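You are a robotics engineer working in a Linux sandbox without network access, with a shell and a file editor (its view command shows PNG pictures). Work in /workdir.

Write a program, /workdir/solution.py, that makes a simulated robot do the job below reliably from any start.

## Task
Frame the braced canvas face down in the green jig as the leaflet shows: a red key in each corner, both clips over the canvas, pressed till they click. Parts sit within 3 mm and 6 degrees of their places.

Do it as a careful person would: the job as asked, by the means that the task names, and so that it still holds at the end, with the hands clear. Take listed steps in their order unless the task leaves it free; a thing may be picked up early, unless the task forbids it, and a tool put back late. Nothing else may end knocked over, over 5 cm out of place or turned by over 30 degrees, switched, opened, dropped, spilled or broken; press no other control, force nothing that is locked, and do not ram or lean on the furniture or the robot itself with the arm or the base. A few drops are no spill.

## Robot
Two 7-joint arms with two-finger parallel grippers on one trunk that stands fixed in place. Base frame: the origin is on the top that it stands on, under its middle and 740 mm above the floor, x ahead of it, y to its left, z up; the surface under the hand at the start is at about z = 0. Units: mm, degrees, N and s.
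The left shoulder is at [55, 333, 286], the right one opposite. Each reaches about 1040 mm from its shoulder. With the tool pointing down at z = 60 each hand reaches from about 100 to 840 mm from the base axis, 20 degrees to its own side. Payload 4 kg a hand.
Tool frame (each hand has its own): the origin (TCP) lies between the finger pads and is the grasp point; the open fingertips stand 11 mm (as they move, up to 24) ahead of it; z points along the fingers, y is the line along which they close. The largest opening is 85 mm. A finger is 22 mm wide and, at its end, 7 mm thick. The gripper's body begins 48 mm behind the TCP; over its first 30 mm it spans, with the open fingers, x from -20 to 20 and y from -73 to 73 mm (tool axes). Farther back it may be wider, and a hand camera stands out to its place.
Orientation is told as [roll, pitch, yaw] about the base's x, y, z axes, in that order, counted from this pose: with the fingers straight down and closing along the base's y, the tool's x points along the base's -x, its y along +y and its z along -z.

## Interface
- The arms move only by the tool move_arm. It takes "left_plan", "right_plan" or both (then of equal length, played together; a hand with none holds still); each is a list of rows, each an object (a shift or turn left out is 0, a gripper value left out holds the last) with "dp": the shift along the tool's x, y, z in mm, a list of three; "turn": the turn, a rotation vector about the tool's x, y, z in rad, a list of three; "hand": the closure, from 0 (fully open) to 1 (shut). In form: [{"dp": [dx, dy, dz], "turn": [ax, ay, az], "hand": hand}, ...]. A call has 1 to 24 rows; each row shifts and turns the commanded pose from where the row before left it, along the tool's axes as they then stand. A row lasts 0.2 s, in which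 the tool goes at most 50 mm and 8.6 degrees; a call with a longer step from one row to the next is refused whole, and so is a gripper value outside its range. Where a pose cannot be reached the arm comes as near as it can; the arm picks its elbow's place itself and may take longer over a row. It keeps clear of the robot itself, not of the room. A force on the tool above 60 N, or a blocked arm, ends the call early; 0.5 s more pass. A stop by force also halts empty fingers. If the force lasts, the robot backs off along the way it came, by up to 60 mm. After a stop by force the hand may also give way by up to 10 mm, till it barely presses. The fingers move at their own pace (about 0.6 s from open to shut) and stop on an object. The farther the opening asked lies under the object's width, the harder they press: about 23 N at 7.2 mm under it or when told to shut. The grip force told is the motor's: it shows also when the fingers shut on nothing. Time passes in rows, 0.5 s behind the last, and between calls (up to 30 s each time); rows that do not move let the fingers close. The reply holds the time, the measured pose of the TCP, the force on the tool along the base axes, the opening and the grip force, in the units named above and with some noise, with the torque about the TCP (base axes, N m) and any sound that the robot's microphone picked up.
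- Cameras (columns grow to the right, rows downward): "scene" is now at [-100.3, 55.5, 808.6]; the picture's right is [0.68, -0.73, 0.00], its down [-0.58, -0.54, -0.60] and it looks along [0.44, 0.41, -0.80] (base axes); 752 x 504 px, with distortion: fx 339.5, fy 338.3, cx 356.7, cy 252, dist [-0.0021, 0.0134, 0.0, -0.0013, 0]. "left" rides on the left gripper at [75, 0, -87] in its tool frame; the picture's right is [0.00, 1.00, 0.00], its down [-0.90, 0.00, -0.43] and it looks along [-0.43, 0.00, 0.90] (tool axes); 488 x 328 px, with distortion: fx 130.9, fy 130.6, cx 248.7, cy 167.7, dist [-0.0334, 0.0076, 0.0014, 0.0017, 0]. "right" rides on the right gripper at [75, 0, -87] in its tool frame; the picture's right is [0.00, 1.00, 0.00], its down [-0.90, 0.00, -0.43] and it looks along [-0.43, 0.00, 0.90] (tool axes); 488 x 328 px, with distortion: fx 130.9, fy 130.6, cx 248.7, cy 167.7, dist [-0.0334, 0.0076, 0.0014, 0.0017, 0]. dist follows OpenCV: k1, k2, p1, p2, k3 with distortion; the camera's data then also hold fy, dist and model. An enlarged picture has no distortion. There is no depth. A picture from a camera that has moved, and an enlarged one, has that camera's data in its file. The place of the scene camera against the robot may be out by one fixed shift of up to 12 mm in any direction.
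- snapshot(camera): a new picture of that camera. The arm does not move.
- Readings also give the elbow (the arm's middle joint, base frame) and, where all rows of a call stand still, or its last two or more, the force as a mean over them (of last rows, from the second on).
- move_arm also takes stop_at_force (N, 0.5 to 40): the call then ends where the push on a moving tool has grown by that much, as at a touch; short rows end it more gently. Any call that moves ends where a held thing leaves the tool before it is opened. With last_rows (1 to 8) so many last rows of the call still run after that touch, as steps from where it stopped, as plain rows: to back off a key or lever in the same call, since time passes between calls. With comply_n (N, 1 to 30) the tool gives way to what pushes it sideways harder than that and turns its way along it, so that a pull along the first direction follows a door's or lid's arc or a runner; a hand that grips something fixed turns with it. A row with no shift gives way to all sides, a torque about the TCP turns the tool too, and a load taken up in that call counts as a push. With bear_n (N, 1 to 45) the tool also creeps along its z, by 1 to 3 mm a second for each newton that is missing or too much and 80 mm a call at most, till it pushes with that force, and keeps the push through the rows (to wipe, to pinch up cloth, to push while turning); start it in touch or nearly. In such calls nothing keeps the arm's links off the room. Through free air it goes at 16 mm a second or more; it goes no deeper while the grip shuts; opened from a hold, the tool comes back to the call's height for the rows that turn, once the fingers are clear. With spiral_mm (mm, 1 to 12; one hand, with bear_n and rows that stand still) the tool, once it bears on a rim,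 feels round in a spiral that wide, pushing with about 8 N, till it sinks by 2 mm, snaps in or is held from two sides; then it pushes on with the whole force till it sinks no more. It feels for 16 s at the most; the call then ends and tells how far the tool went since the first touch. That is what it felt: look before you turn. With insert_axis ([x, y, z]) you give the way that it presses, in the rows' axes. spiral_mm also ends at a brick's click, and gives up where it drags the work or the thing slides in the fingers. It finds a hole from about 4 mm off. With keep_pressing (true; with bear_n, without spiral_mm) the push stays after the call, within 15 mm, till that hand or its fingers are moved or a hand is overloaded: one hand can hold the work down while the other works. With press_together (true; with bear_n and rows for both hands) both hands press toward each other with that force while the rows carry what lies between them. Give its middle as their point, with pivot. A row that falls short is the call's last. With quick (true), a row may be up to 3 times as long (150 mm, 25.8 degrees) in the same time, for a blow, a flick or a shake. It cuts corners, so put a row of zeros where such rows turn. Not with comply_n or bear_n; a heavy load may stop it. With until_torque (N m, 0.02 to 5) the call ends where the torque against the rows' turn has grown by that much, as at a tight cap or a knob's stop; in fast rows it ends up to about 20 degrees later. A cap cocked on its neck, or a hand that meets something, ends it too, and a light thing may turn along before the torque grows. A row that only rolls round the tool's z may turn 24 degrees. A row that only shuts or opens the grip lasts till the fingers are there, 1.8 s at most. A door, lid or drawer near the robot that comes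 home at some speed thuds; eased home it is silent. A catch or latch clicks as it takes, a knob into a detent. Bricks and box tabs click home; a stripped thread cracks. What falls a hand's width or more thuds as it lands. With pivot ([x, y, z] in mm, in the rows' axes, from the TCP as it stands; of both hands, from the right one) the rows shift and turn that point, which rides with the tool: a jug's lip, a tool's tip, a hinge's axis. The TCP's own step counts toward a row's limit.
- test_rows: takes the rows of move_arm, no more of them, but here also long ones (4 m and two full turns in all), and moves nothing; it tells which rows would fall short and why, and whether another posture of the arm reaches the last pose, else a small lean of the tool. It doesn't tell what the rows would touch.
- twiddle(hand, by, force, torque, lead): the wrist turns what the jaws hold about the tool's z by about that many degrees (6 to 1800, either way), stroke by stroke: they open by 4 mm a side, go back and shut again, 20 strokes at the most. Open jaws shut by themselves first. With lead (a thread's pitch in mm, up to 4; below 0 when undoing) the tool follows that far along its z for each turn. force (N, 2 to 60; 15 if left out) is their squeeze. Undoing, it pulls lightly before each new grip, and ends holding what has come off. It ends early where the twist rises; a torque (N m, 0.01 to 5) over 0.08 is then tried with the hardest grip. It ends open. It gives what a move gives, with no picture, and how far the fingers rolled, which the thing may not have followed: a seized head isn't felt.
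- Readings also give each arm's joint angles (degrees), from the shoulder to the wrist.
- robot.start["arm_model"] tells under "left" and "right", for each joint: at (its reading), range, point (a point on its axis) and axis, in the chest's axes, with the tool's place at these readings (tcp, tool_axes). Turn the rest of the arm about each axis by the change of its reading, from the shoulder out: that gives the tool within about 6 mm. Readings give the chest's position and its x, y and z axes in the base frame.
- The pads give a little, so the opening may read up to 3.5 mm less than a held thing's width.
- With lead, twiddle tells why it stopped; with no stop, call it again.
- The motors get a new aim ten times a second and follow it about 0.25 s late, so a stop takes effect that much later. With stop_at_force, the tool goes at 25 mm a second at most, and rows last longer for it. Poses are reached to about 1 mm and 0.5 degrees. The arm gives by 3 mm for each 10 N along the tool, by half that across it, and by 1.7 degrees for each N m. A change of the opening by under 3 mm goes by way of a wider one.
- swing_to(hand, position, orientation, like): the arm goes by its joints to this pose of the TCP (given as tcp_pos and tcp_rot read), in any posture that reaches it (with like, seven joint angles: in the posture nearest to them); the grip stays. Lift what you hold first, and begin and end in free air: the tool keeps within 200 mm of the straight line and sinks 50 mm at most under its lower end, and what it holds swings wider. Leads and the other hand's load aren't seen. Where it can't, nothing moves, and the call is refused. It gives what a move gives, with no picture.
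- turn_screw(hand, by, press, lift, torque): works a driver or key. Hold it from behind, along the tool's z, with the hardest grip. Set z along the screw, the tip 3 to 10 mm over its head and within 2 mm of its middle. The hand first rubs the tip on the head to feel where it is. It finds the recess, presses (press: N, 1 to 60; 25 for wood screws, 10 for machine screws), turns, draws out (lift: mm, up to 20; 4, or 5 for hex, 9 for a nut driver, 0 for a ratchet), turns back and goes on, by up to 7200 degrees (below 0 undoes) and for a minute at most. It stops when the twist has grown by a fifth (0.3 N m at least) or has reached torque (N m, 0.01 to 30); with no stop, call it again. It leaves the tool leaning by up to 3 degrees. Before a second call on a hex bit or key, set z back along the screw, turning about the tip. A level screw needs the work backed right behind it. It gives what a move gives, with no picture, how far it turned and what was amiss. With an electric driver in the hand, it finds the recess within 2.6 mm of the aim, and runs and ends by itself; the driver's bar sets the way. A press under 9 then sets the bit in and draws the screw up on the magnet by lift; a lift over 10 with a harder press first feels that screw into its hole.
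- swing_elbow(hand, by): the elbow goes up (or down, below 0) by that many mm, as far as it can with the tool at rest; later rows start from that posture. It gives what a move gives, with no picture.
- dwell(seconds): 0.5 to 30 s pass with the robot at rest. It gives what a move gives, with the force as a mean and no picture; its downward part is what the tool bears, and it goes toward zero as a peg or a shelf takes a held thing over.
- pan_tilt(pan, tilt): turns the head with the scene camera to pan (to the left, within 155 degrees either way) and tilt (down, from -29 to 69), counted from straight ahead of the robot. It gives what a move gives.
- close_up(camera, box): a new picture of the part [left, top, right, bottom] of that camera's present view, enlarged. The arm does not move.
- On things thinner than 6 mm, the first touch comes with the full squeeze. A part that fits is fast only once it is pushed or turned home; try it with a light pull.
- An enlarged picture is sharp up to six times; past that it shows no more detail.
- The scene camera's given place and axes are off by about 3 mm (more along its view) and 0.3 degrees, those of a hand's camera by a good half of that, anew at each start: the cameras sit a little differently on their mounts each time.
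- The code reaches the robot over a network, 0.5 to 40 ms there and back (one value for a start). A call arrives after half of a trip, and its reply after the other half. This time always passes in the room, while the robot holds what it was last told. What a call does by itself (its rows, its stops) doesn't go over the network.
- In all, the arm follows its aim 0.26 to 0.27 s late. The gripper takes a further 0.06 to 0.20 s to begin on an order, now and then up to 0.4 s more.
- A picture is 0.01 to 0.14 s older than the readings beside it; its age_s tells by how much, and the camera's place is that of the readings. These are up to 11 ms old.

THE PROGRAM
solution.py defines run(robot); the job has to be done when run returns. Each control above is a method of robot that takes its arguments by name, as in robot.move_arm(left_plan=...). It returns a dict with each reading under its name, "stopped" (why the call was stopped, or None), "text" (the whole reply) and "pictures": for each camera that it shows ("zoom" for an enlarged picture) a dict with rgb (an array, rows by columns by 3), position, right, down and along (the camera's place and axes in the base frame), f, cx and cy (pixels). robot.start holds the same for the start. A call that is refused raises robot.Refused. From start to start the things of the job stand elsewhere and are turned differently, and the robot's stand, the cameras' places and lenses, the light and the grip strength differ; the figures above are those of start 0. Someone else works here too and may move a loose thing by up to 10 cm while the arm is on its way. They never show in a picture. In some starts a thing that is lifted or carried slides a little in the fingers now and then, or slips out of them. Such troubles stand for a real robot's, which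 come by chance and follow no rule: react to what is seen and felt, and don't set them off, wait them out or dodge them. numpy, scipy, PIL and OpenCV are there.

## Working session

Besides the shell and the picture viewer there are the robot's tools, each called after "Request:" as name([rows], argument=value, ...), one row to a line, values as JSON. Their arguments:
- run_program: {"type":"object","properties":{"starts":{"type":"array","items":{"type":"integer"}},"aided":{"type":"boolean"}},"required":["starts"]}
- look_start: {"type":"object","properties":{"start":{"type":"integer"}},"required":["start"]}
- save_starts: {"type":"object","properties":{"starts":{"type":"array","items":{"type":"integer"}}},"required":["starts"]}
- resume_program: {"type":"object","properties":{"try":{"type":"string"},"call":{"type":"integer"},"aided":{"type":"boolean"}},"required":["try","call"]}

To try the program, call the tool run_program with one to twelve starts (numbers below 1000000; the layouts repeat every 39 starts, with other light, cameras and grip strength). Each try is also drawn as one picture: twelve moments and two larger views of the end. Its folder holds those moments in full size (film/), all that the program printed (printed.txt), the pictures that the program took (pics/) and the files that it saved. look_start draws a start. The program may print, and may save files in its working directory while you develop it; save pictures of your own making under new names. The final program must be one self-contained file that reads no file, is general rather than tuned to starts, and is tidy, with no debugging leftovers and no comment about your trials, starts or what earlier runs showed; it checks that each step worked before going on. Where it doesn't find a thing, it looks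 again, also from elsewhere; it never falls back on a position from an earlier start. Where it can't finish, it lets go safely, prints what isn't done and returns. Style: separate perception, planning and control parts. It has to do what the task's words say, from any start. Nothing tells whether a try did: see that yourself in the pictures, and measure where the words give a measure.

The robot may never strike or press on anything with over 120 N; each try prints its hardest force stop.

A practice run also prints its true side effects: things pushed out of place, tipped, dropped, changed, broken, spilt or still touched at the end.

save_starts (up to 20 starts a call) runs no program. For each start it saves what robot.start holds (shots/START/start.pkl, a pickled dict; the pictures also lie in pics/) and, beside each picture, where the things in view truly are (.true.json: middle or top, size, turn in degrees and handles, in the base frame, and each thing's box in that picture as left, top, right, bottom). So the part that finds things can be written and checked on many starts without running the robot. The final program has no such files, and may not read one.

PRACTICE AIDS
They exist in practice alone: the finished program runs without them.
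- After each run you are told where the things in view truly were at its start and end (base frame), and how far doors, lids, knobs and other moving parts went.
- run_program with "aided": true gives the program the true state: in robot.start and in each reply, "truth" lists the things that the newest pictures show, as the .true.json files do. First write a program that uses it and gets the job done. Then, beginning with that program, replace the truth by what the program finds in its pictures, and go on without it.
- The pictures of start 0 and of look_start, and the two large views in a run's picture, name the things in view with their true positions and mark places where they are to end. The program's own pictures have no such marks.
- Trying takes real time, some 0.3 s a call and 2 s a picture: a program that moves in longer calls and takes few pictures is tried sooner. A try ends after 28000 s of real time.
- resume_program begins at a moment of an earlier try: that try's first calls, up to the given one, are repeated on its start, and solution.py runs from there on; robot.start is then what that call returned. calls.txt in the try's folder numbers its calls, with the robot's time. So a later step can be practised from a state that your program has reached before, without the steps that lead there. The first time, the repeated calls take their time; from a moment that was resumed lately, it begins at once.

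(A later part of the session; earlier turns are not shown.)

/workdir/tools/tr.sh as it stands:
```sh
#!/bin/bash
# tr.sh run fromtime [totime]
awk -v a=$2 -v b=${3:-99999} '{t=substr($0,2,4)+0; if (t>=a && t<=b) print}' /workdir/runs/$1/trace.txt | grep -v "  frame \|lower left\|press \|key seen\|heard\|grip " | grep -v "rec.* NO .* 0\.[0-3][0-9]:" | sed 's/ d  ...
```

```bash
cd /workdir; cat src/80_job.py
```

```text
# ======================================================================================
# Control, part 4: taking parts and putting them down
# ======================================================================================

class Hands:
    """What an arm does with a part once it hovers over the part or over where the part is to go."""

    def __init__(self, world):
        self.world = world

    def approach(self, arm, part, tool, beyond=0.0):
        """Comes down to a tool pose at a part; tells whether the fingers met something."""
        arm.line(shifted(tool, 35 * UP), rest=0)
        touched = arm.line(shifted(tool, -beyond * UP), step=5, touch=6, rest=2)
        part.rough = True
        return touched

    def pick(self, arm, part, grasp, goal):
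        if self.approach(arm, part, part.pose @ grasp.tool):
            raise Trouble(f"the fingers came down on something at a {part.kind}")
        width = arm.grip()
        if not -4 < width - grasp.width < 2:
            arm.open_to(grasp.opening)
            raise Trouble(f"the fingers closed to {width:.0f} mm at a {part.kind}")
        self.world.parts.remove(part)
        arm.load = Load(part, grasp, held_pose(part, grasp, arm.pose), goal)
        arm.rise(lift_from(part.pose))

    def drag(self, arm, part, touch, shift):
        """Draws a part over the table under the closed fingertips."""
        if not self.approach(arm, part, part.pose @ touch.tool, beyond=12):
            raise Trouble(f"the fingers found no {part.kind} to draw along")
        arm.line(shifted(arm.aim, shift), step=5, bear_n=4, insert_axis=arm.downward)
        part.pose, arm.aim = shifted(part.pose, shift), arm.pose
        arm.rise(lift_from(part.pose) - 5)

    def poise(self, arm, pose):
        """Brings the held part exactly to a pose in free air; tells whether the way there was free."""
        if arm.line(arm.tool_for(shifted(pose, 3 * UP)), step=5, touch=8):
            return False
        arm.trim(arm.tool_for(pose))
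        return True

    def lower(self, arm, pose, touch, beyond=14.0):
        """Lowers the held part toward a pose and beyond, till it bears; gives how far above the pose it stays."""
        arm.line(arm.tool_for(shifted(pose, -beyond * UP)), step=1.6, touch=touch, rest=2)
        return (arm.pose @ arm.load.in_tool)[2, 3] - pose[2, 3]

    def let_go(self, arm, pose, place=None):
        part = arm.load.part
        if is_on_edge(part, pose):
            arm.trim(arm.pose)
            arm.sweep(sweep_from(pose), arm.opening + 6)
        else:
            arm.open_to(arm.opening + RELEASE_PLAY)
        part.pose, part.place, part.rough = pose, place, place is None
        self.world.parts.append(part)
        arm.load = None

    def set_down(self, arm, pose):
        if not arm.line(arm.tool_for(shifted(pose, 12 * UP)), step=5, touch=5):
            self.lower(arm, pose, 6, pose[2, 3] + 14)
        self.let_go(arm, pose)
        arm.rise(lift_from(pose))

    def insert(self, arm, seat):
        """Sets the held part into its place; tells whether it went in."""
        ways = {"long moulding": self.insert_long, "short moulding": self.insert_short, "key": self.insert_key,
                "canvas": self.insert_canvas, "clip": self.insert_clip}
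        return ways[arm.load.part.kind](arm, seat)

    def insert_long(self, arm, seat):
        seat = seat @ flat(0, -0.3)
        return self.poise(arm, shifted(seat, (BLOCK_HEIGHT + 2) * UP)) and self.lower(arm, seat, 14) < 3

    def insert_short(self, arm, seat):
        """Comes in from outside just over the jig's blocks, so that the mitres find each other."""
        seat = seat @ flat(0, -0.3)
        over = shifted(seat, (BLOCK_HEIGHT + 2.5) * UP)
        outside = over @ flat(0, -5)
        if not self.poise(arm, shifted(outside, 9 * UP)) or self.lower(arm, outside, 6, 0) > 3:
            return False
        arm.trim(arm.tool_for(over))
        return self.lower(arm, seat, 14) < 3

    def insert_key(self, arm, seat):
        """Takes a key into its pockets till the fingertips meet the frame."""
        tips = apply(arm.tool_for(seat), gripper_skin(round(arm.opening)))[:, 2].min()
        end = shifted(seat, (FRAME_TOP - tips) * UP)
        return self.poise(arm, shifted(seat, (POCKET_DEPTH + 1.5) * UP)) and self.lower(arm, end, 10, 5) < 1.8

    def insert_canvas(self, arm, seat):
        """If the canvas catches on the frame, the hand feels around for the opening."""
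        depth = MOULDING_HEIGHT - LIP_HEIGHT
        if not self.poise(arm, shifted(seat, (depth + 1.5) * UP)):
            return False
        return self.lower(arm, seat, 7) < 3 or self.feel_in(arm, seat, 8) < 3

    def insert_clip(self, arm, seat):
        arm.heard_click = False
        if not self.poise(arm, shifted(seat, (PIN_HEIGHT + 1.5) * UP)):
            return False
        return self.lower(arm, seat, 12) < 2 or arm.heard_click

    def feel_in(self, arm, seat, force):
        """Bears down on the held part and feels round till it sinks; gives how far above its place it stays."""
        arm.spiral(force, 4)
        return (arm.pose @ arm.load.in_tool)[2, 3] - seat[2, 3]

    def press(self, arm, point, force):
        """Presses down on a point with the closed fingertips; gives how far above it they stay."""
        tool = shifted(pads_over(rigid(turn=turn_of(arm.aim)), 0, 0, 0.5), point)
        arm.line(shifted(arm.aim, max(tool[2, 3] + 16 - arm.aim[2, 3], 0) * UP))
        arm.grip()
        arm.line(shifted(tool, 13 * UP), rest=0)
        arm.line(shifted(tool, -(force / 3 + 2) * UP), step=2.5, touch=force, rest=2)
        return arm.pose[2, 3] - tool[2, 3]

    def press_home(self, arm, part):
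        """Presses a key down flush, or a clip till it clicks; gives by how much it still stands proud."""
        top, proud = apply(part.pose, GRIPS[part.shape].top * UP), 0.0
        for force in {"key": (8, 25, 38), "clip": (25, 38)}.get(part.kind, ()):
            if part.kind == "clip" and arm.heard_click:
                return 0.0
            proud = self.press(arm, top, force)
            if proud < PROUD:
                break
        return proud


# ======================================================================================
# The job
# ======================================================================================

PROUD = 2.0         # how far over its place a key or clip may stay
VIEWING_GAP = 30.0  # the opening that lets a hand's camera see between the fingers
MOST_PARTS = 20     # counting those that have to be fitted again
MOST_STEPS = 50     # for one part
MOST_SETBACKS = 14


class Job:
    def __init__(self, robot):
        self.rig = Rig(robot)
        self.world = World([STAND] + [arm.chain.column() for arm in self.rig.arms])
        self.mover = Mover(self.rig, self.world)
        self.planner = self.mover.planner
        self.watcher = Watcher(self.rig, self.world, self.mover)
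        self.hands = Hands(self.world)
        self.lost = None            # the kind of a part that is to be sought, and the spot where it was last
        self.in_doubt = False       # whether the mouldings may have been pushed about

    def work(self):
        self.watcher.survey_room()
        self.persist(self.take_stock)
        for _ in range(MOST_PARTS):
            self.persist(self.advance)
            if not self.world.next_kind():
                self.persist(self.review)
            if not self.world.next_kind():
                return

    def persist(self, step):
        """Repeats a step till it tells that it is done, making good what goes wrong on the way."""
        setbacks = 0
        for _ in range(MOST_STEPS):
            try:
                self.recover()
                if step():
                    return
            except Trouble as trouble:
                setbacks += 1
                if setbacks > MOST_SETBACKS or isinstance(trouble, Hopeless):
                    raise
                print(f"Setback: {trouble}")
        raise Trouble("the work makes no headway")

    def recover(self):
        """Takes note of a part that has slipped out, and lifts the hands clear of the things."""
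        for arm in self.rig.arms:
            if arm.load and not arm.holds():
                self.lost, arm.load = (arm.load.part.kind, place_of(arm.pose)), None
            if arm.pose[2, 3] < HOVER:
                arm.aim = arm.pose
                arm.rise(HOVER + 25 - arm.pose[2, 3])

    def take_stock(self):
        self.watcher.search(PLACES, self.world.table_points(), fallen=False)
        self.watcher.calibrate_one()
        return True

    def advance(self):
        """Does the next thing toward fitting one more part; tells whether that is done."""
        kind = self.world.next_kind()
        holder = next((arm for arm in self.rig.arms if arm.load), None)
        if holder:
            return self.deliver(holder)
        if self.lost:
            lost, self.lost = self.lost, None
            self.watcher.find(*lost)
        elif self.in_doubt and not self.world.fitted("key"):
            self.review()
        elif kind and self.world.loose(kind):
            self.fetch(kind)
        elif kind and not self.watcher.find(kind) and not self.world.loose(kind):
            raise Hopeless(f"a {kind} is nowhere to be seen")
        return kind is None

    def forget(self, part):
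        self.world.parts.remove(part)
        self.lost = part.kind, place_of(part.pose)

    def choose(self, kind):
        """The next transfer. Parts that have gone astray come first, as they may be in the way."""
        parts, starts = self.world.loose(kind), self.mover.starts()
        for group in [[part] for part in parts if part.astray] + [[part for part in parts if not part.astray]]:
            transfer = group and self.planner.transfer(group, starts)
            if transfer:
                return transfer
        unsure = next((part for part in parts if part.rough), None)
        if unsure is None:
            raise Hopeless(f"no {kind} can be brought to its place")
        if not self.watcher.inspect(unsure):
            self.forget(unsure)
        raise Trouble(f"a {kind} cannot be taken where it seemed to lie")

    def fetch(self, kind):
        """Takes up a part, unless a look from above it calls for a new plan."""
        transfer = self.choose(kind)
        arm, part, grasp = self.rig.arm(transfer.side), transfer.part, transfer.grasp
        camera, shape, planned = self.watcher.cameras[arm], part.shape, part.pose
        if not camera.calibrated:
            self.watcher.calibrate(arm)
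            return
        part.wear += 0.3
        arm.open_to(min(arm.opening, grasp.opening))
        self.mover.go(arm, transfer.posture)
        arm.open_to(VIEWING_GAP if grasp.opening < VIEWING_GAP and self.planner.is_clear(arm.pose, VIEWING_GAP)
                    else grasp.opening)
        for other in self.world.parts:
            if other is not part and other.rough:
                if finger_room(planned @ grasp.tool, grasp.opening, other.solids()) < 15:
                    self.watcher.measure(camera, other)
        hidden = not camera.has_in_sight(shape, planned)
        if hidden and part.rough and self.watcher.inspect(part):
            return
        if part.rough if hidden else not self.watcher.measure(camera, part):
            self.forget(part)
            raise Trouble(f"a {kind} is not where it was seen")
        distance, angle = gap_between(planned, part.pose)
        if part.shape is shape and distance < 20 and angle < 12 * DEG:
            if self.planner.fingers_fit(part, part.pose, grasp.tool, grasp.opening):
                self.take(arm, transfer, planned)

    def take(self, arm, transfer, planned):
        part, grasp, goal = transfer.part, transfer.grasp, transfer.goal
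        arm.open_to(grasp.opening)
        if grasp.width:
            self.hands.pick(arm, part, grasp, goal)
        else:
            self.hands.drag(arm, part, grasp, (place_of(goal.pose) - place_of(planned)) * (1, 1, 0))

    def deliver(self, arm):
        """Brings the held part to its place or to a free spot; tells whether it is in its place."""
        load, part = arm.load, arm.load.part
        choice = self.planner.delivery(arm.side, load, arm.posture)
        if choice is None:
            raise Hopeless(f"there is nowhere to put the {part.kind}")
        load.goal, posture = choice
        try:
            self.mover.go(arm, posture)
        except NoWay:
            load.goal = None
            raise
        known = self.watcher.measure_load(arm)
        if load.goal.place is None:
            self.hands.set_down(arm, load.goal.pose)
            if part.pose[2, 3] > 0:     # it was turned up, and has fallen the rest of the way
                self.forget(part)
            return False
        if not known and part.wear < 1:     # after some tries, touch has to tell
            load.tries = 0
            raise Trouble(f"the {part.kind} does not sit in the fingers as it should")
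        self.fit_in(arm, part, load.goal)
        return True

    def seat_for(self, arm, kind, goal):
        """The place of the held part, after a fresh look at the mouldings that it goes onto."""
        if kind in ("key", "clip"):
            x, y, _ = place_of(PLACES[kind][goal.place])
            self.watcher.measure_frame(arm, [(sx, sy) for sx, sy in QUADRANTS if sx * x >= -1 and sy * y > 0])
        seat = self.world.seat(kind, goal.place)
        return seat @ flat(0, 0, 0, np.pi * round(yaw_of(inverse(seat) @ goal.pose) / np.pi))

    def fit_in(self, arm, part, goal):
        hover, seat = arm.aim, self.seat_for(arm, part.kind, goal)
        arm.load.tries -= 1
        if not self.hands.insert(arm, seat):
            self.in_doubt = True
            arm.rise(hover[2, 3] - arm.aim[2, 3])
            raise Trouble(f"a {part.kind} did not go into its place")
        self.in_doubt = False
        self.hands.let_go(arm, seat, goal.place)
        proud = self.hands.press_home(arm, part)
        arm.rise(hover[2, 3] - arm.aim[2, 3])
        if proud >= PROUD:
            part.pose, part.place, part.rough = shifted(seat, proud * UP), None, True
            raise Trouble(f"a {part.kind} stands {proud:.0f} mm proud of its place")
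        self.check(part)
        if part.kind == "key" and not self.world.open_places("key"):
            self.mover.go_to_see(place_of(self.world.jig), 230)
            for camera in self.watcher.cameras_at_hand():
                self.watcher.measure_frame(camera.arm)

    def check(self, part):
        """Looks at a part that was fitted. If it is not in its place, it counts as lost or loose again."""
        if not self.watcher.inspect(part):
            self.forget(part)
            raise Trouble(f"a {part.kind} is not in its place")
        if not self.world.in_place(part, part.place):
            part.place = None
            raise Trouble(f"a {part.kind} sits too far off its place")

    def review(self):
        """Looks over all that was fitted, but for mouldings that keys hold together."""
        self.mover.go_to_see(place_of(self.world.jig), 280)
        kinds = ("key", "canvas", "clip") if self.world.fitted("key") else PLACES
        for part in self.world.fitted(*kinds):
            self.check(part)
        self.in_doubt = False
        return True

    def wind_up(self):
        """Puts down what is still held, takes the hands clear, and tells what is not done."""
        for arm in self.rig.arms if self.world.back else ():
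            try:
                self.recover()
                if arm.load:
                    arm.load.tries, arm.load.goal = 0, None
                    self.deliver(arm)
                self.mover.rest(arm)
            except Trouble as trouble:
                print(f"The {arm.side} arm stays where it is: {trouble}")
        left = [f"{len(self.world.open_places(kind))} x {kind}" for kind in PLACES if self.world.open_places(kind)]
        print(f"Not fitted: {', '.join(left)}" if left else "The frame is finished.")


def run(robot):
    job = Job(robot)
    try:
        job.work()
    except Trouble as trouble:
        print(f"Giving up: {trouble}")
    job.wind_up()
```

```bash
cd /workdir; cat src/75_eyes.py src/35_world.py; cat tools/dev.py
```

```text
# ======================================================================================
# Control, part 2: the cameras
# ======================================================================================

class Camera:
    """Takes enlarged pictures, which have no distortion."""

    fewest = 1      # how many points of the table a picture has to be of use for

    def __init__(self, rig, world, name):
        self.rig, self.world, self.name = rig, world, name
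        self.lens = rig.robot.start["pictures"][name]
        self.size = np.array(np.shape(self.lens["rgb"])[1::-1])
        self.correction = np.eye(4)

    def outlook(self):
        """What the camera would show now, without taking a picture."""
        return View(self.lens, self.pose(), self.robot_in_view() + self.world.leaflet_solids())

    def zoom(self, centre=(0, 0), times=1.0):
        half = (self.size - 0.02) / (2 * np.clip(times, 1, 6))
        centre = np.clip(centre, half + 0.005, self.size - half - 0.005)
        reply = self.rig.call("close_up", camera=self.name, box=np.r_[centre - half, centre + half].tolist())
        picture = reply["pictures"]["zoom"]
        self.note(camera_pose(picture))
        return View(picture, self.pose(), self.outlook().occluders)

    def look(self, spots):
        """Pictures, as large as can be, of those of the round spots (point, radius) that are in sight."""
        outlook, views = self.outlook(), []
        for point, radius in spots:
            ring = at_height(circle(radius, corners=12), 0)
            core = point + np.vstack([0.6 * ring, 0.2 * ring])
            taken = any(view.contains(view.project(core)).all() for view in views)
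            if not taken and outlook.sees(core, 3).mean() > 0.15:
                pixels = outlook.project(point + ring)
                views.append(self.zoom((pixels.min(0) + pixels.max(0)) / 2, (self.size / np.ptp(pixels, axis=0)).min()))
        return views

    def has_in_sight(self, shape, pose):
        """Whether a good share of one of a thing's details would show in a picture."""
        ring, outlook = at_height(circle(8, corners=12), 0), self.outlook()
        return any(outlook.sees(apply(pose, point) + ring, 3).mean() > 0.45 for point, _ in shape.details)

    def look_at(self, shape, pose, margin=0.0, middle=False):
        spots = shape.details + [((0, 0, 20), 45)] * (middle and not shape.small)
        return self.look([(apply(pose, point), radius + margin) for point, radius in spots])

    def scan(self, points, detail):
        """Pictures, at `detail` pixels per mm, of those points that the camera sees well; and which these are."""
        outlook, views = self.outlook(), []
        pixels, scale = outlook.project(points), outlook.pixels_per_mm(points)
        times = np.minimum(detail / scale, 6)
        seen = outlook.sees(points, 4) & (6 * scale > 1) & (unit(outlook.eye - points)[:, 2] > 0.5)
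        pending = np.flatnonzero(seen)
        while len(pending):
            reach = 0.46 * self.size / np.maximum(times[pending], 1)[:, None]
            first = pixels[pending[np.argmax(norm(pixels[pending] - pixels[pending].mean(0)))]]
            centres = np.all(np.abs(pixels[pending] - first) <= reach, 1)
            inside = np.all(np.abs(pixels[pending[centres], None] - pixels[pending]) <= reach[centres, None], 2)
            best = inside.sum(1).argmax()
            if inside[best].sum() >= self.fewest:
                views.append(self.zoom(pixels[pending[centres][best]], times[pending[centres][best]]))
            else:
                seen[pending[inside[best]]] = False
            pending = pending[~inside[best]]
        return views, seen


class HeadCamera(Camera):
    PAN_AXIS = np.array([-160.0, 0.0])
    fewest = 6

    def __init__(self, rig, world):
        super().__init__(rig, world, "scene")
        self.told = camera_pose(self.lens)

    def pose(self):
        return self.correction @ self.told

    def note(self, told):
        self.told = told

    def robot_in_view(self):
        return [Balls.joined([arm.body() for arm in self.rig.arms] + [STAND])]

    def turn(self, pan, tilt):
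        """Turns the head, and gives its whole view from there."""
        self.rig.call("pan_tilt", pan=float(np.clip(pan, -150, 150)), tilt=float(np.clip(tilt, 20, 68.5)))
        return self.zoom()

    def face(self, point):
        x, y = point[:2] - self.PAN_AXIS
        return self.turn(np.arctan2(y, x) / DEG, np.arctan2(self.told[2, 3] - point[2], np.hypot(x, y) - 70) / DEG)


class HandCamera(Camera):
    def __init__(self, rig, world, arm):
        super().__init__(rig, world, arm.side)
        self.arm = arm
        self.offsets = []               # of the place that pictures tell from the one the readings give
        self.told = None
        self.calibrated = False

    def pose(self):
        if self.told and self.told[0] is self.rig.reading:
            return shifted(self.told[1], -np.median(self.offsets, 0)) @ self.correction
        return self.arm.pose @ CAMERA_MOUNT @ self.correction

    def note(self, told):
        if not self.told or self.told[0] is not self.rig.reading:
            self.offsets.append(place_of(told) - place_of(self.arm.pose @ CAMERA_MOUNT))
        self.told = self.rig.reading, told

    def robot_in_view(self):
        solids = [solid.grown(1.0).moved(self.arm.pose) for solid in gripper_solids(round(self.arm.opening))]
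        return solids + [Balls.joined([self.arm.body(False), self.rig.other(self.arm).body(), MAST])]


# ======================================================================================
# Perception, part 3: what is known of the table
# ======================================================================================

TABLE_RIGHT = 680.0     # how far to the right of the jig its parts are sought
OWN_RIGHT = 440.0       # up to where nothing of other people's work lies
LOW_RIGHT = 610.0       # up to where nothing tall stands
DOUBT = 8.0             # by how much a wall or the leaflet may be nearer than it seems
TOLERANCE = (2.6, 4 * DEG)      # how far from its place a part may sit
TABLE = Solid(prism(rectangle(-3000, 3000, -3000, 3000), -100, 0))


@dataclass(eq=False)
class Part:
    kind: str
    shape: Shape            # upright or toppled
    pose: np.ndarray
    place: int = None       # which of its kind's places it has been fitted to
    rough: bool = True      # not yet measured from near by
    wear: float = 0.0       # grows with each try at it, so that the others get their turn

    @property
    def toppled(self):
        return self.shape is not SHAPES[self.kind]

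    @property
    def rolled(self):
        """Whether it is a toppled moulding."""
        return self.shape in ROLLED.get(self.kind, ())

    @property
    def astray(self):
        return is_astray(self.shape, self.pose)

    def solids(self):
        return self.shape.solids_at(self.pose)


def is_astray(shape, pose):
    """Whether a part is toppled or lies on something."""
    return shape not in SHAPES.values() or pose[2, 3] > 1


def overlaps(shape, pose, bodies):
    core = apply(pose, shape.skin * [0.7, 0.5, 0] + 3 * UP)
    return any(body.distance(core).min() <= 0 for body in bodies)


def settled(shape, pose, solids):
    """How a part comes to rest on the table and the solids if it is let down over the pose."""
    level = levelled(pose, 0)
    points = shape.skin * np.r_[1 - 2.5 / np.abs(shape.skin[:, :2]).max(0), 1]
    lifts = np.max([solid.top(apply(level, points)) for solid in [TABLE, *solids]], 0) - points[:, 2]
    if lifts.max() < 0.1:
        return level
    # The lowest plane that lifts each point enough: its height, and its slopes split by their sign.
    terms = np.c_[np.ones(len(points)), points[:, :2], -points[:, :2]]
    plane = linprog([1] + [1.5] * 4, -terms, -lifts, bounds=[(0, None)] + [(0, 0.5)] * 4).x
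    along_x, along_y = np.arctan(plane[1:3] - plane[3:])
    return level @ rigid(plane[0] * UP, (along_y, -along_x, 0))


class World:
    """The jig's frame has x to the right and y toward the leaflet; the walls are square to it."""

    def __init__(self, mounts):
        self.mounts = mounts    # the robot's fixed parts
        self.jig = self.leaflet = None
        self.left = self.front = self.back = None
        self.parts = []         # those that lie somewhere

    def loose(self, kind):
        return [part for part in self.parts if part.kind == kind and part.place is None]

    def fitted(self, *kinds):
        return [part for part in self.parts if part.kind in kinds and part.place is not None]

    def missing(self, kind):
        return len(PLACES[kind]) - len(self.loose(kind)) - len(self.fitted(kind))

    def open_places(self, kind):
        return sorted(set(range(len(PLACES[kind]))) - {part.place for part in self.fitted(kind)})

    def next_kind(self):
        return next(filter(self.open_places, PLACES), None)

    def nominal(self, kind, place):
        return self.jig @ PLACES[kind][place]

    def in_place(self, part, place):
        distance, angle = part.shape.gap_between(part.pose, self.nominal(part.kind, place))
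        return distance < TOLERANCE[0] and angle < TOLERANCE[1] and not part.toppled

    def has_twin(self, kind, pose):
        """Whether a part of the kind is known to lie there already; one key may lie on another that is fitted."""
        known = self.loose(kind) if kind == "key" else self.loose(kind) + self.fitted(kind)
        return any(norm(part.pose[:2, 3] - pose[:2, 3]) < 14 for part in known)

    def carriers(self, kind, place):
        """The mouldings that a part rests on in its place."""
        point = place_of(self.nominal(kind, place))
        mouldings = self.fitted(*MOULDINGS)
        return sorted(mouldings, key=lambda part: part.solids()[0].distance(point))[:CARRIERS.get(kind, 0)]

    def seat(self, kind, place):
        """A place, moved along with the mouldings that it is on."""
        pose = self.nominal(kind, place)
        moves = [inverse(pose) @ part.pose @ inverse(self.nominal(part.kind, part.place)) @ pose
                 for part in self.carriers(kind, place)] or [np.eye(4)]
        x, y, yaw = np.mean([(move[0, 3], move[1, 3], yaw_of(move)) for move in moves], 0)
        return pose @ flat(x, y, 0, yaw)

    def things(self, without=None, near=None, within=np.inf):
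        """The solids of the jig and the parts; with `near`, of those about that point."""
        bodies = [(JIG, self.jig)] + [(part.shape, part.pose) for part in self.parts if part is not without]
        solids = [solid for shape, pose in bodies for solid in shape.solids_at(pose)]
        return [solid for solid in solids if near is None or solid.distance(near) < within]

    def crowded_out(self, shape, pose):
        """The known parts that cannot be where they were seen if a part lies at the pose."""
        return [part for part in self.parts if overlaps(shape, pose, part.solids())]

    def has_room(self, shape, pose):
        """Whether a part could lie at the pose. A large one may have pushed small loose ones aside."""
        return not overlaps(shape, pose, JIG.solids_at(self.jig) + self.fixtures()) and all(
            part.shape.small and not shape.small and part.place is None for part in self.crowded_out(shape, pose))

    def leaflet_solids(self):
        return [] if self.leaflet is None else STANDING_LEAFLET.solids_at(self.leaflet)

    def fixtures(self):
        return self.leaflet_solids() + self.mounts

    def furniture(self):
        """The walls, the leaflet, and room on the right for other people's work and a leaflet leaning behind it."""
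        def box(x0, x1, y0, y1, height, lean=0.0):
            foot, top = rectangle(x0, x1, y0, y1), rectangle(x0, x1, y0 + lean, y1)
            return Solid(np.vstack([at_height(foot, 0), at_height(top, height)])).moved(self.jig)
        far = 3000
        right = max([LOW_RIGHT] + [(inverse(self.jig) @ part.pose)[0, 3] + 110 for part in self.parts])
        bodies = self.leaflet_solids() + [box(-far, self.left, -far, far, far), box(-far, far, self.back, far, far)]
        return [body.grown(DOUBT) for body in bodies] + [box(right, far, self.front, self.back, 160),
                                                         box(right + 30, far, 60, self.back, 280, LEAFLET[1])]

    def height(self):
        """How high the jig and the parts stand."""
        return max([FRAME_TOP] + [part.shape.corners_at(part.pose)[:, 2].max() for part in self.parts])

    def table_points(self, spacing=16.0):
        x, y = np.meshgrid(np.arange(self.left + spacing, TABLE_RIGHT, spacing),
                           np.arange(self.front + spacing, self.back, spacing))
        return apply(self.jig, np.c_[x.ravel(), y.ravel(), np.zeros(x.size)])

    def thickest(self, points, radius):
        """Which of the points make up the largest crowd; those beside the jig count most."""
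        weights = np.exp(-norm((apply(inverse(self.jig), points) - (-100, -40, 0)) / (620, 300, 1)) ** 4)
        crowd = cdist(points[::len(points) // 300 + 1], points) < radius
        return crowd[np.argmax(crowd @ weights)]

    def move_all(self, change):
        """Moves what was seen so far by a level change of pose."""
        self.jig, self.leaflet = change @ self.jig, change @ self.leaflet
        for part in self.parts:
            part.pose = change @ part.pose

    def chart_over(self, points, margin, cell):
        local = apply(inverse(self.jig), points)[:, :2]
        low = np.maximum(local.min(0) - margin, (self.left, self.front))
        return Chart(self.jig, low, np.minimum(local.max(0) + margin, (TABLE_RIGHT, self.back)), cell)
import glob, pickle, json, time, sys
for f in sorted(glob.glob('/workdir/src/*.py')):
    exec(compile(open(f).read(), f, 'exec'))
MOUNTS=[STAND]+[Balls.along((60,y,0),(60,y,246),50) for y in (330,-330)]
np.set_printoptions(suppress=True,precision=2,linewidth=200)
def overlay(view, items, sc=2, gain=1.0):
    im=np.clip(view.rgb[:,:,::-1]*gain,0,255).astype(np.uint8)
    im=cv2.resize(im,None,fx=sc,fy=sc,interpolation=cv2.INTER_CUBIC)
    for shape,pose in items:
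        e=EdgePoints(shape,pose,view,spacing=5)
        for p in e.pixels: cv2.circle(im,tuple(np.round((p+0.5)*sc-0.5).astype(int).tolist()),0 if sc<2 else 1,(255,255,0),-1)
    return im
def sheet(ims,cols,name='view/a.png'):
    h=max(i.shape[0] for i in ims); w=max(i.shape[1] for i in ims)
    ims=[cv2.copyMakeBorder(i,0,h-i.shape[0],0,w-i.shape[1],cv2.BORDER_CONSTANT) for i in ims]
    while len(ims)%cols: ims.append(ims[0]*0)
    cv2.imwrite('/workdir/'+name,np.vstack([np.hstack(ims[i:i+cols]) for i in range(0,len(ims),cols)]))
def tool_of(e):
    T=np.eye(4); T[:3,:3]=e['R']; T[:3,3]=e['p']; return T
KIND={'long frame moulding':'long moulding','short frame moulding':'short moulding','butterfly key':'key','braced canvas':'canvas','canvas clip':'clip'}
def truth_pose(t):
    k=KIND[t['name']]; P=flat(t['centre'][0],t['centre'][1],0,t['yaw']*DEG)
    return P@flat(0,{'long moulding':-3.5,'short moulding':-3.5,'clip':-11.5}.get(k,0))
def truths(layout):
    out=[]
    for f in sorted(glob.glob('/workdir/shots/%d/pics/*.true.json'%layout)):
        for t in json.load(open(f))['things']:
            if t['name'] in KIND:
                P=truth_pose(t)
                if not any(k==KIND[t['name']] and norm(P[:3,3]-Q[:3,3])<5 for k,Q in out): out.append((KIND[t['name']],P))
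    return out
def tiles(start):
    d=pickle.load(open('/workdir/runs/014_start%d/tiles.pkl'%start,'rb'))
    vs=[View(dict(rgb=e['rgb'],f=e['f'][0],fy=e['f'][1],cx=e['c'][0]+.5,cy=e['c'][1]+.5),e['pose'],[Balls(*e['occ'])]) for e in d['log']]
    return d,vs
def true_world(k):
    s=pickle.load(open('/workdir/shots/%d/start.pkl'%k,'rb')); JJ=pickle.load(open('/workdir/tools/jigs.pkl','rb'))
    w=World(MOUNTS); w.jig=JJ[k]; w.left,w.back,w.front=-600,445,-375
    x,y=w.jig[:2,3]; yaw=round(yaw_of(w.jig)/DEG/45)*45; w.jig=flat(round((x-45)/50)*50+45,round(y/50)*50,0,-np.pi/2) if yaw==-90 else flat(347,217,0,yaw*DEG)
    C={a:Chain(s['arm_model'][a],s['chest position']) for a in ('left','right')}
    q={a:np.radians(s[a+'_joint angles']) for a in C}
    p=s['pictures']['scene']; v=View(p,camera_pose(p),[Balls.joined([C[a].body(q[a]) for a in C])])
    w.leaflet=find_leaflet(w.jig,v)
    w.parts=[Part(kk,SHAPES[kk],P) for kk,P in truths(k)+([('key',flat(60.1,405.2,0,47*DEG))] if k==3 else [])]
    return w,C,q
def load_log(run):
    return pickle.load(open(glob.glob('/workdir/runs/%s/log.pkl'%run)[0],'rb'))
def view_of(e):
    occ=[Balls(a,b) if t=='B' else Solid(a,b) for t,a,b in e['occ']]
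    return View(dict(rgb=cv2.imdecode(e['png'],1),f=e['f'][0],fy=e['f'][1],cx=e['c'][0]+.5,cy=e['c'][1]+.5),e['pose'],occ)
def bright(rgb):
    g=200/max(np.percentile(rgb,97),1); return np.clip(rgb[:,:,::-1]*max(g,1),0,255).astype(np.uint8).copy()
NAMED={k+('' if i==0 else str(i)):s for k,l in LIES.items() for i,s in enumerate(l)}
NAME={s:k for k,s in NAMED.items()}
def world_of(e):
    w=World(MOUNTS); w.jig,w.leaflet=e['jig'],e['leaflet']; w.left,w.back,w.front=e.get('b',(-600,445,-375))
    w.parts=[Part(k.rstrip('1234'),NAMED[k],P,pl) for k,P,pl in e['parts']]
    return w
```

```bash
cd /workdir; cat src/00_head.py | sed -n 1,110p; cat src/10_models.py
```

```text
"""Frames the braced canvas in the green jig, in the order of the leaflet.

Layout of this file: geometry, part models, perception, planning, control, the job.
Lengths are in mm and angles in radians; a pose is a 4 x 4 matrix.
"""
import itertools
import re
from contextlib import suppress
from dataclasses import dataclass, replace
from functools import cached_property, lru_cache

import cv2
import numpy as np
from scipy import fft, ndimage
from scipy.optimize import linprog
from scipy.sparse.csgraph import dijkstra
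from scipy.spatial import ConvexHull
from scipy.spatial.distance import cdist
from scipy.spatial.transform import Rotation

DEG = np.pi / 180
UP = np.array([0.0, 0.0, 1.0])


class Trouble(Exception):
    """A step did not work out; the message tells why."""


class Hopeless(Trouble):
    """Trying again would not help."""


# ======================================================================================
# Geometry
# ======================================================================================

def rigid(shift=(0, 0, 0), turn=(0, 0, 0)):
    """The pose with this shift and this rotation vector."""
    pose = np.eye(4)
    pose[:3, :3] = Rotation.from_rotvec(turn).as_matrix()
    pose[:3, 3] = shift
    return pose


def flat(x, y, z=0.0, yaw=0.0):
    """A level pose."""
    return rigid((x, y, z), (0, 0, yaw))


def shifted(pose, by):
    """The pose moved along the base axes."""
    return rigid(by) @ pose


def inverse(pose):
    return np.linalg.inv(pose)


def apply(pose, points):
    return np.asarray(points, float) @ pose[:3, :3].T + pose[:3, 3]


def place_of(pose):
    return pose[:3, 3]


def yaw_of(pose):
    return np.arctan2(pose[1, 0], pose[0, 0])


def turn_of(pose):
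    return Rotation.from_matrix(pose[:3, :3]).as_rotvec()


def levelled(pose, z):
    return flat(pose[0, 3], pose[1, 3], z, yaw_of(pose))


def gap_between(a, b):
    """Distance and angle between two poses."""
    return norm(place_of(a) - place_of(b)), norm(turn_of(inverse(a) @ b))


def norm(vectors):
    return np.linalg.norm(vectors, axis=-1)


def unit(vectors):
    return vectors / np.maximum(norm(vectors), 1e-9)[..., None]


def wrap(angle):
    return (angle + np.pi) % (2 * np.pi) - np.pi


def at_height(outline, z):
    return np.c_[outline, np.full(len(outline), float(z))]


def rectangle(x0, x1, y0, y1):
    x0, x1 = sorted((x0, x1))
    y0, y1 = sorted((y0, y1))
    return np.array([(x0, y0), (x1, y0), (x1, y1), (x0, y1)], float)


def circle(radius, x=0.0, y=0.0, corners=24):
    angles = np.arange(corners) * 2 * np.pi / corners
    return np.c_[x + radius * np.cos(angles), y + radius * np.sin(angles)]




# ======================================================================================
# Part models. Each part's origin is on its underside, with z up as it lies in the frame.
# ======================================================================================

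BOARD_HALF = (147.4, 121.5)     # the jig's board; x runs along the long mouldings
BOARD_TOP = 12.0
NEST_HALF = (124.9, 99.7)       # the inner faces of its corner blocks
BLOCK_WIDTH, BLOCK_REACH, BLOCK_HEIGHT = 14.0, 40.0, 12.7
BLOCK_BEVEL = (2.0, 3.6)        # inward, downward
SCREW_X, SCREW_RADIUS = 139.0, 4.0

FRAME_HALF = (123.9, 98.5)      # half the lengths of the long and the short mouldings
MOULDING_WIDTH, MOULDING_HEIGHT = 34.0, 22.0
FRAME_TOP = BOARD_TOP + MOULDING_HEIGHT
LIP_WIDTH, LIP_HEIGHT = 7.0, 6.5
POCKET_ALONG = 24.0             # from the tip of a mitre to the middle of its pocket
POCKET = (11.2, 7.0, 4.0)       # reach from the mitre, half width there, half width at the mitre
POCKET_DEPTH = 15.5
PIN_Y, PIN_RADIUS, PIN_HEIGHT = 3.0, 2.5, 7.0

KEY = (10.9, 6.1, 3.35)         # half length, half width at the ends, half width at the waist
KEY_HEIGHT = 15.0
KEY_BEVEL = (1.2, 2.2)          # inward, along the height; it is the same either way up

CANVAS_HALF, CANVAS_HEIGHT = (88.9, 63.5), 14.8
CANVAS_BAR, BRACE_WIDTH, CLOTH = 20.0, 17.8, 1.0

CLIP_RADIUS, CLIP_HEIGHT, CLIP_BEVEL, HOLE_RADIUS = 7.75, 15.6, 0.45, 2.8
TONGUE = (30.4, 5.7, 2.0)       # reach along y, half width, thickness

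LEAFLET = (210.0, 145.0, 265.0, 193.0)      # half width, lean of the top edge, height, depth

QUADRANTS = ((1, 1), (-1, 1), (-1, -1), (1, -1))


def jig_shape():
    shape = Shape("green", np.pi)
    (bx, by), (nx, ny) = BOARD_HALF, NEST_HALF
    board = rectangle(-bx, bx, -by, by)
    shape.add_tower([(board, 0), (board, BOARD_TOP)])
    shape.plan = [(board, BOARD_TOP)]
    shape.details = [((sx * nx, sy * ny, BOARD_TOP), 48) for sx, sy in QUADRANTS]
    top = BOARD_TOP + BLOCK_HEIGHT
    for sx, sy in QUADRANTS:
        across = rectangle(sx * nx, sx * (nx + BLOCK_WIDTH),
                           sy * (ny - BLOCK_REACH), sy * (ny + BLOCK_WIDTH))
        along = rectangle(sx * (nx - BLOCK_REACH), sx * nx, sy * ny, sy * (ny + BLOCK_WIDTH))
        for block in (across, along):
            shape.add_tower([(block, BOARD_TOP), (block, top - BLOCK_BEVEL[1]),
                             (inset(block, BLOCK_BEVEL[0]), top)])
    for x in (-SCREW_X, SCREW_X):
        shape.add_mark(circle(SCREW_RADIUS, x, corners=16), BOARD_TOP + 0.3)
    return shape


def mitred(half_length, width):
    """Outline of a moulding whose outer face is at y = -MOULDING_WIDTH / 2."""
    y = -MOULDING_WIDTH / 2
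    return np.array([(-half_length, y), (half_length, y),
                     (half_length - width, y + width), (width - half_length, y + width)])


def moulding_shape(half_length, with_pin):
    shape = Shape("gold")
    body = mitred(half_length, MOULDING_WIDTH)
    foot = mitred(half_length, MOULDING_WIDTH + LIP_WIDTH)
    reach, wide, narrow = POCKET
    along, inward = np.array([-1, 1]) / 2 ** 0.5, np.array([-1, -1]) / 2 ** 0.5
    pocket = np.array([body[1] + (POCKET_ALONG + a) * along + b * inward
                       for a, b in ((-narrow, 0), (-wide, reach), (wide, reach), (narrow, 0))])
    end = np.vstack([body[1], pocket, body[2]])
    top = np.vstack([end, end[::-1] * [-1, 1]])
    shape.add_mark(top, MOULDING_HEIGHT)
    shape.plan = [(top, MOULDING_HEIGHT)]
    shape.details = [((s * (half_length - 20), 0, MOULDING_HEIGHT), 38) for s in (-1, 1)]
    shape.telling = 0.44
    shape.solids += [Solid(prism(body, 0, MOULDING_HEIGHT)), Solid(prism(foot, 0, LIP_HEIGHT))]
    if with_pin:
        pin = circle(PIN_RADIUS, 0, PIN_Y, corners=8)
        shape.solids.append(Solid(prism(pin, MOULDING_HEIGHT, MOULDING_HEIGHT + PIN_HEIGHT)))
    return shape


def rolled_moulding(upright, angle):
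    """A moulding that has rolled from its back toward its outer side by an angle. It is set up again toward -y."""
    outer, inner, lip = -MOULDING_WIDTH / 2, MOULDING_WIDTH / 2, MOULDING_WIDTH / 2 + LIP_WIDTH
    profile = np.array([(outer, 0), (lip, 0), (lip, LIP_HEIGHT), (inner, LIP_HEIGHT),
                        (inner, MOULDING_HEIGHT), (outer, MOULDING_HEIGHT)])
    reach = upright.solids[0].corners[:, 0].max() - (profile[:, 0] - outer)
    shape = Shape(upright.cue)
    shape.add_loft([np.c_[-reach, profile], np.c_[reach, profile]], (0, 1), True)
    shape.solids = upright.solids
    shape.details = [((x, 0, MOULDING_HEIGHT / 2), radius) for (x, _, _), radius in upright.details]
    middle = (0, LIP_WIDTH / 2, MOULDING_HEIGHT / 2)
    return shape.toppled(middle, (0, 180, 0), (angle, 0, 0), (0, 0, 180 if angle < -45 else 0))


def key_shape():
    shape = Shape("red", np.pi)
    a, b, c = KEY
    bow = np.array([(a, -b), (a, b), (0, c), (-a, b), (-a, -b), (0, -c)])
    face, bevel = inset(bow, KEY_BEVEL[0]), KEY_BEVEL[1]
    levels = [(face, 0), (bow, bevel), (bow, KEY_HEIGHT - bevel), (face, KEY_HEIGHT)]
    shape.add_loft([at_height(outline, z) for outline, z in levels])
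    shape.plan = [(bow, KEY_HEIGHT / 2)]
    shape.details = [((0, 0, KEY_HEIGHT), 26)]
    for wing in ([0, 1, 2, 5], [2, 3, 4, 5]):
        shape.solids.append(Solid(np.vstack([at_height(o[wing], z) for o, z in levels])))
    return shape


def canvas_shape():
    shape = Shape("any", np.pi)
    (cx, cy), bar, brace = CANVAS_HALF, CANVAS_BAR, BRACE_WIDTH / 2
    outer, inner = rectangle(-cx, cx, -cy, cy), rectangle(bar - cx, cx - bar, bar - cy, cy - bar)
    shape.plan = [(outline, CANVAS_HEIGHT) for outline in
                  (outer, inner, rectangle(-brace, brace, bar - cy, cy - bar))]
    shape.details = [((sx * (cx - bar), sy * (cy - bar), CANVAS_HEIGHT), 45) for sx, sy in QUADRANTS]
    shape.add_mark(outer, CANVAS_HEIGHT)
    shape.add_mark(inner, CANVAS_HEIGHT)
    shape.solids.append(Solid(prism(outer, 0, CLOTH)))
    shape.solids.append(Solid(prism(rectangle(-brace, brace, -cy, cy), 0, CANVAS_HEIGHT)))
    for s in (-1, 1):
        shape.add_mark(np.array([(s * brace, bar - cy), (s * brace, cy - bar)]), CANVAS_HEIGHT, False)
        for outline in (rectangle(s * cx, s * (cx - bar), -cy, cy),
                        rectangle(-cx, cx, s * cy, s * (cy - bar))):
            shape.solids.append(Solid(prism(outline, 0, CANVAS_HEIGHT)))
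    return shape


def clip_shape():
    shape = Shape("dark")
    knob = circle(CLIP_RADIUS, corners=32)
    shape.add_tower([(knob, 0), (knob, CLIP_HEIGHT - CLIP_BEVEL), (inset(knob, CLIP_BEVEL), CLIP_HEIGHT)], (2,))
    reach, half, thickness = TONGUE
    tongue = rectangle(-half, half, 4, reach)
    x, y, z = shape.edges[:, :2].mean(1).T
    apart = (np.abs(x) > half) | (y < 0) | (z > 0)      # from where the knob runs on into the tongue
    shape.edges, shape.sharp = shape.edges[apart], shape.sharp[apart]
    shape.add_tower([(tongue, 0.3), (tongue, thickness)])
    hole = at_height(circle(HOLE_RADIUS, corners=16), 0)
    shape.add_edges(hole, np.roll(hole, -1, 0), -UP, -UP, True)
    shape.plan = [(knob, CLIP_HEIGHT), (rectangle(-half, half, CLIP_RADIUS, reach), thickness)]
    shape.details = [((0, 10, 5), 32)]
    return shape


def leaflet_shape():
    """A board that leans back, away from its foot edge along x, with a prop behind it."""
    shape = Shape("any")
    half, lean, height, depth = LEAFLET
    face = np.array([(-half, 0, 0), (half, 0, 0), (half, lean, height), (-half, lean, height)])
    normal = unit(np.array([0, -height, lean]))
    shape.add_edges(face, np.roll(face, -1, 0), normal, normal, True)
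    shape.solids.append(Solid(np.vstack([face, (-half, depth, 0), (half, depth, 0)])))
    return shape


JIG, STANDING_LEAFLET = jig_shape(), leaflet_shape()
SHAPES = {"long moulding": moulding_shape(FRAME_HALF[0], True),
          "short moulding": moulding_shape(FRAME_HALF[1], False),
          "canvas": canvas_shape(), "key": key_shape(), "clip": clip_shape()}
MOULDINGS = ("long moulding", "short moulding")

# Toppled parts. A quarter turn about y that lifts their +x end sets them up again, or a step toward it.
KEY_MIDDLE, CLIP_MIDDLE = (0, 0, KEY_HEIGHT / 2), (0, 0, CLIP_HEIGHT / 2)
KEY_ON_SIDE = SHAPES["key"].toppled(KEY_MIDDLE, (0, 0, 90), (0, 90, 0))
KEY_ON_END = SHAPES["key"].toppled(KEY_MIDDLE, (0, 90, 0))
CLIPS_ON_SIDE = [SHAPES["clip"].toppled(CLIP_MIDDLE, (0, 0, yaw), (0, 90, 0)) for yaw in (-3.7, 183.7)]
CLIPS_ON_TOP = [SHAPES["clip"].toppled(CLIP_MIDDLE, (0, 180, 0), (0, 0, -90), (0, tip, 0)) for tip in (0, 28)]
ROLLED = {kind: [rolled_moulding(SHAPES[kind], angle) for angle in angles]
          for kind, angles in (("long moulding", (90, 20, -30, -65.7)), ("short moulding", (90, 0, -65.7)))}
TOPPLED = {"key": [KEY_ON_SIDE, KEY_ON_END], "clip": CLIPS_ON_SIDE + CLIPS_ON_TOP, **ROLLED}
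LIES = {kind: [shape] + TOPPLED.get(kind, []) for kind, shape in SHAPES.items()}


def frame_places():
    """For each kind of part, in the order of the leaflet, its places in the jig."""
    x, y = np.subtract(FRAME_HALF, MOULDING_WIDTH / 2)
    key_x, key_y = np.subtract(FRAME_HALF, POCKET_ALONG / 2 ** 0.5)
    long_ones = [flat(0, -y, BOARD_TOP), flat(0, y, BOARD_TOP, np.pi)]
    return {"long moulding": long_ones,
            "short moulding": [flat(s * x, 0, BOARD_TOP, s * np.pi / 2) for s in (-1, 1)],
            "key": [flat(sx * key_x, sy * key_y, FRAME_TOP - POCKET_DEPTH, -sx * sy * np.pi / 4)
                    for sx, sy in QUADRANTS],
            "canvas": [flat(0, 0, BOARD_TOP + LIP_HEIGHT)],
            "clip": [pose @ flat(0, PIN_Y, MOULDING_HEIGHT) for pose in long_ones]}


PLACES = frame_places()
CARRIERS = {"key": 2, "canvas": 4, "clip": 1}       # on how many mouldings a part rests

# The gripper, in the tool frame.
FULL_OPENING = 85.3
PAD_HALF_WIDTH, PAD_THICKNESS, PAD_LENGTH = 11.0, 7.0, 38.0


def fingertip(opening):
    """How far the fingertips stand ahead of the TCP; they ride on a parallel linkage."""
    return np.sqrt(57.15 ** 2 - (opening / 2 - 4.9) ** 2) - 32.9


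@lru_cache(maxsize=None)
def gripper_solids(opening):
    """The body, the palm, and each finger's pad, back and links."""
    tip, inner = fingertip(opening), opening / 2
    solids = [Solid(prism(rectangle(-38, 38, -43, 43), -142, -62)),
              Solid(prism(rectangle(-20, 20, -30, 30), -62, -48))]
    for s in (-1, 1):
        def slice_at(z, half, y0, y1):
            return at_height(rectangle(-half, half, s * y0, s * y1), z)
        root = tip - PAD_LENGTH
        solids += [
            Solid(np.vstack([slice_at(z, PAD_HALF_WIDTH, inner, inner + PAD_THICKNESS)
                             for z in (root, tip)])),
            Solid(np.vstack([slice_at(z, 8, inner + 2, inner + 15) for z in (root, tip - 7)])),
            Solid(np.vstack([slice_at(root + 4, 19, inner, inner + 18),
                             slice_at(root - 18, 19, max(inner - 18, 0), inner + 34),
                             slice_at(-62, 19, 0, 66 + opening / 12),
                             slice_at(-85, 19, 0, 66 + opening / 12)]))]
    return solids
```

```bash
cd /workdir; tools/tr.sh 037_start64 0 115 | cut -c1-190 | head -70; cat tools/show.py; python3 tools/show.py 3 1 037_start64:33-41 o
```

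```text
[   0|  2] room (293.1 -93.4 0.0|-90.0) leaf (433.9 -48.6 0.0|-82.9) -616 444 -372 dz -1.5
[   2|  9]   rec long moulding OK (137.1 232.0 0.7|6.6) 0.77:0.72 0.71  3..7
[   2|  9]   rec long moulding OK (107.5 -55.2 -0.2|-98.9) 0.73:0.62 0.55  3..7
[   2|  9]   rec short moulding OK (238.7 -292.4 -0.0|176.1) 0.85:0.62 0.71  3..7
[   2|  9]   rec short moulding OK (216.8 -376.3 0.1|-174.8) 0.88:0.62  3..7
[   2| 10]   rec short moulding OK (217.1 -376.7 -0.9|-174.8) 0.91:0.75  [8]
[   2| 10]   rec canvas OK (400.4 -507.6 -1.0|-12.0) 0.85:0.80 0.81 0.82  3..7
[   2| 11]   rec key OK (212.2 338.4 0.0|-92.8) 0.82:0.82  [9]
[   2| 12]   rec key OK (346.4 308.4 0.0|66.5) 0.82:0.82  [10]
[   2| 13]   rec key OK (146.1 345.0 0.0|-35.5) 0.82:0.82  [11]
[   2| 14]   rec key OK (257.4 410.8 0.0|18.7) 0.78:0.78  [12]
[   2| 15]   rec clip OK (404.6 371.1 0.0|173.8) 0.72:0.72  [13]
[   2| 16]   rec clip OK (332.5 199.9 0.0|95.2) 0.73:0.73  [14]
[   2| 16] FOUND True 11 cpu 7
[  32| 31] mount (-0.9 1.5 -1.6|-0.0 -0.2 -0.0) score 0.90 jig (294.7 -100.0 0.0|-90.1) 16..25
[  32| 31] PLAN long moulding left (109.1 -61.4 0.0|-99.1) -> 0 (213.2 -99.9 12.0|-90.1) lean -12 gc 0.7 open 52 cost 1.1 1.1s
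[  37| 36]   rec long moulding OK (109.0 -61.6 -0.4|-99.0) 0.92:0.78 0.75  [26, 27, 28]
[  47| 42]   inhand long moulding 0.78:0.73 (-0.1 -0.1 0.2|-0.1 -0.1 -0.1) [29]
[  56| 50]   rec long moulding OK (212.5 -100.0 11.7|-90.1) 0.92:0.80 0.77  [30, 31, 32]
[  56| 50] FITTED long moulding 0 (0.1 -0.7 0.0|0.0) 32
[  56| 50] PLAN long moulding right (139.4 225.8 0.0|6.5) -> 1 (376.2 -100.1 12.0|89.9) lean -12 gc 0.7 open 52 cost 3.3 0.2s
[  82| 64] mount (-0.1 -0.9 -0.8|-0.1 0.0 0.0) score 0.64 jig (297.4 -102.7 0.0|-90.1) 34..41
[  82| 64] PLAN long moulding right (139.4 225.8 0.0|6.5) -> 1 (376.2 -100.1 12.0|89.9) lean -12 gc 0.7 open 52 cost 2.6 0.3s
[  89| 69]   rec long moulding OK (142.2 224.2 -0.7|6.5) 0.94:0.78 0.77  [42, 43, 44]
[ 102| 75]   inhand long moulding 0.68:0.71 (0.0 0.4 -0.1|0.5 0.0 0.9) [45]
[ 110| 80] Setback: a long moulding did not go into its place
[ 111| 82]   inhand long moulding 0.69:0.72 (-0.1 0.1 0.0|0.1 -0.0 0.1) [46]
# show.py cols scale run:idx,idx[,a-b] ... [o]   (o = overlay the world as it was known right after)
exec(open('/workdir/tools/dev.py').read())
cols=int(sys.argv[1]); sc=float(sys.argv[2]); ims=[]; ov='o' in sys.argv
for a in sys.argv[3:]:
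    if a=='o': continue
    run,ix=a.split(':'); L=load_log(run)['log']
    for t in ix.split(','):
        for i in range(int(t.split('-')[0]),int(t.split('-')[-1])+1):
            e=L[i]; v=view_of(e); im=bright(v.rgb)
            if ov:
                items=[(NAMED[k],P) for k,P,_ in e['parts']]+([(NAMED[e['load'][0]],e['tool']@e['load'][1])] if e['load'] else [])
                for sh,P in items+([(JIG,e['jig'])] if e['jig'] is not None else []):
                    for p in EdgePoints(sh,P,v,spacing=6).pixels: cv2.circle(im,tuple(np.round(p).astype(int).tolist()),1,(255,255,0),-1)
            im=cv2.resize(im,(int(488*sc),int(328*sc)),interpolation=cv2.INTER_AREA)
            cv2.putText(im,'%s:%d %s'%(run[-7:],i,e['cam']),(3,14),0,0.45,(0,255,255),1); ims.append(im)
sheet(ims,cols)
```

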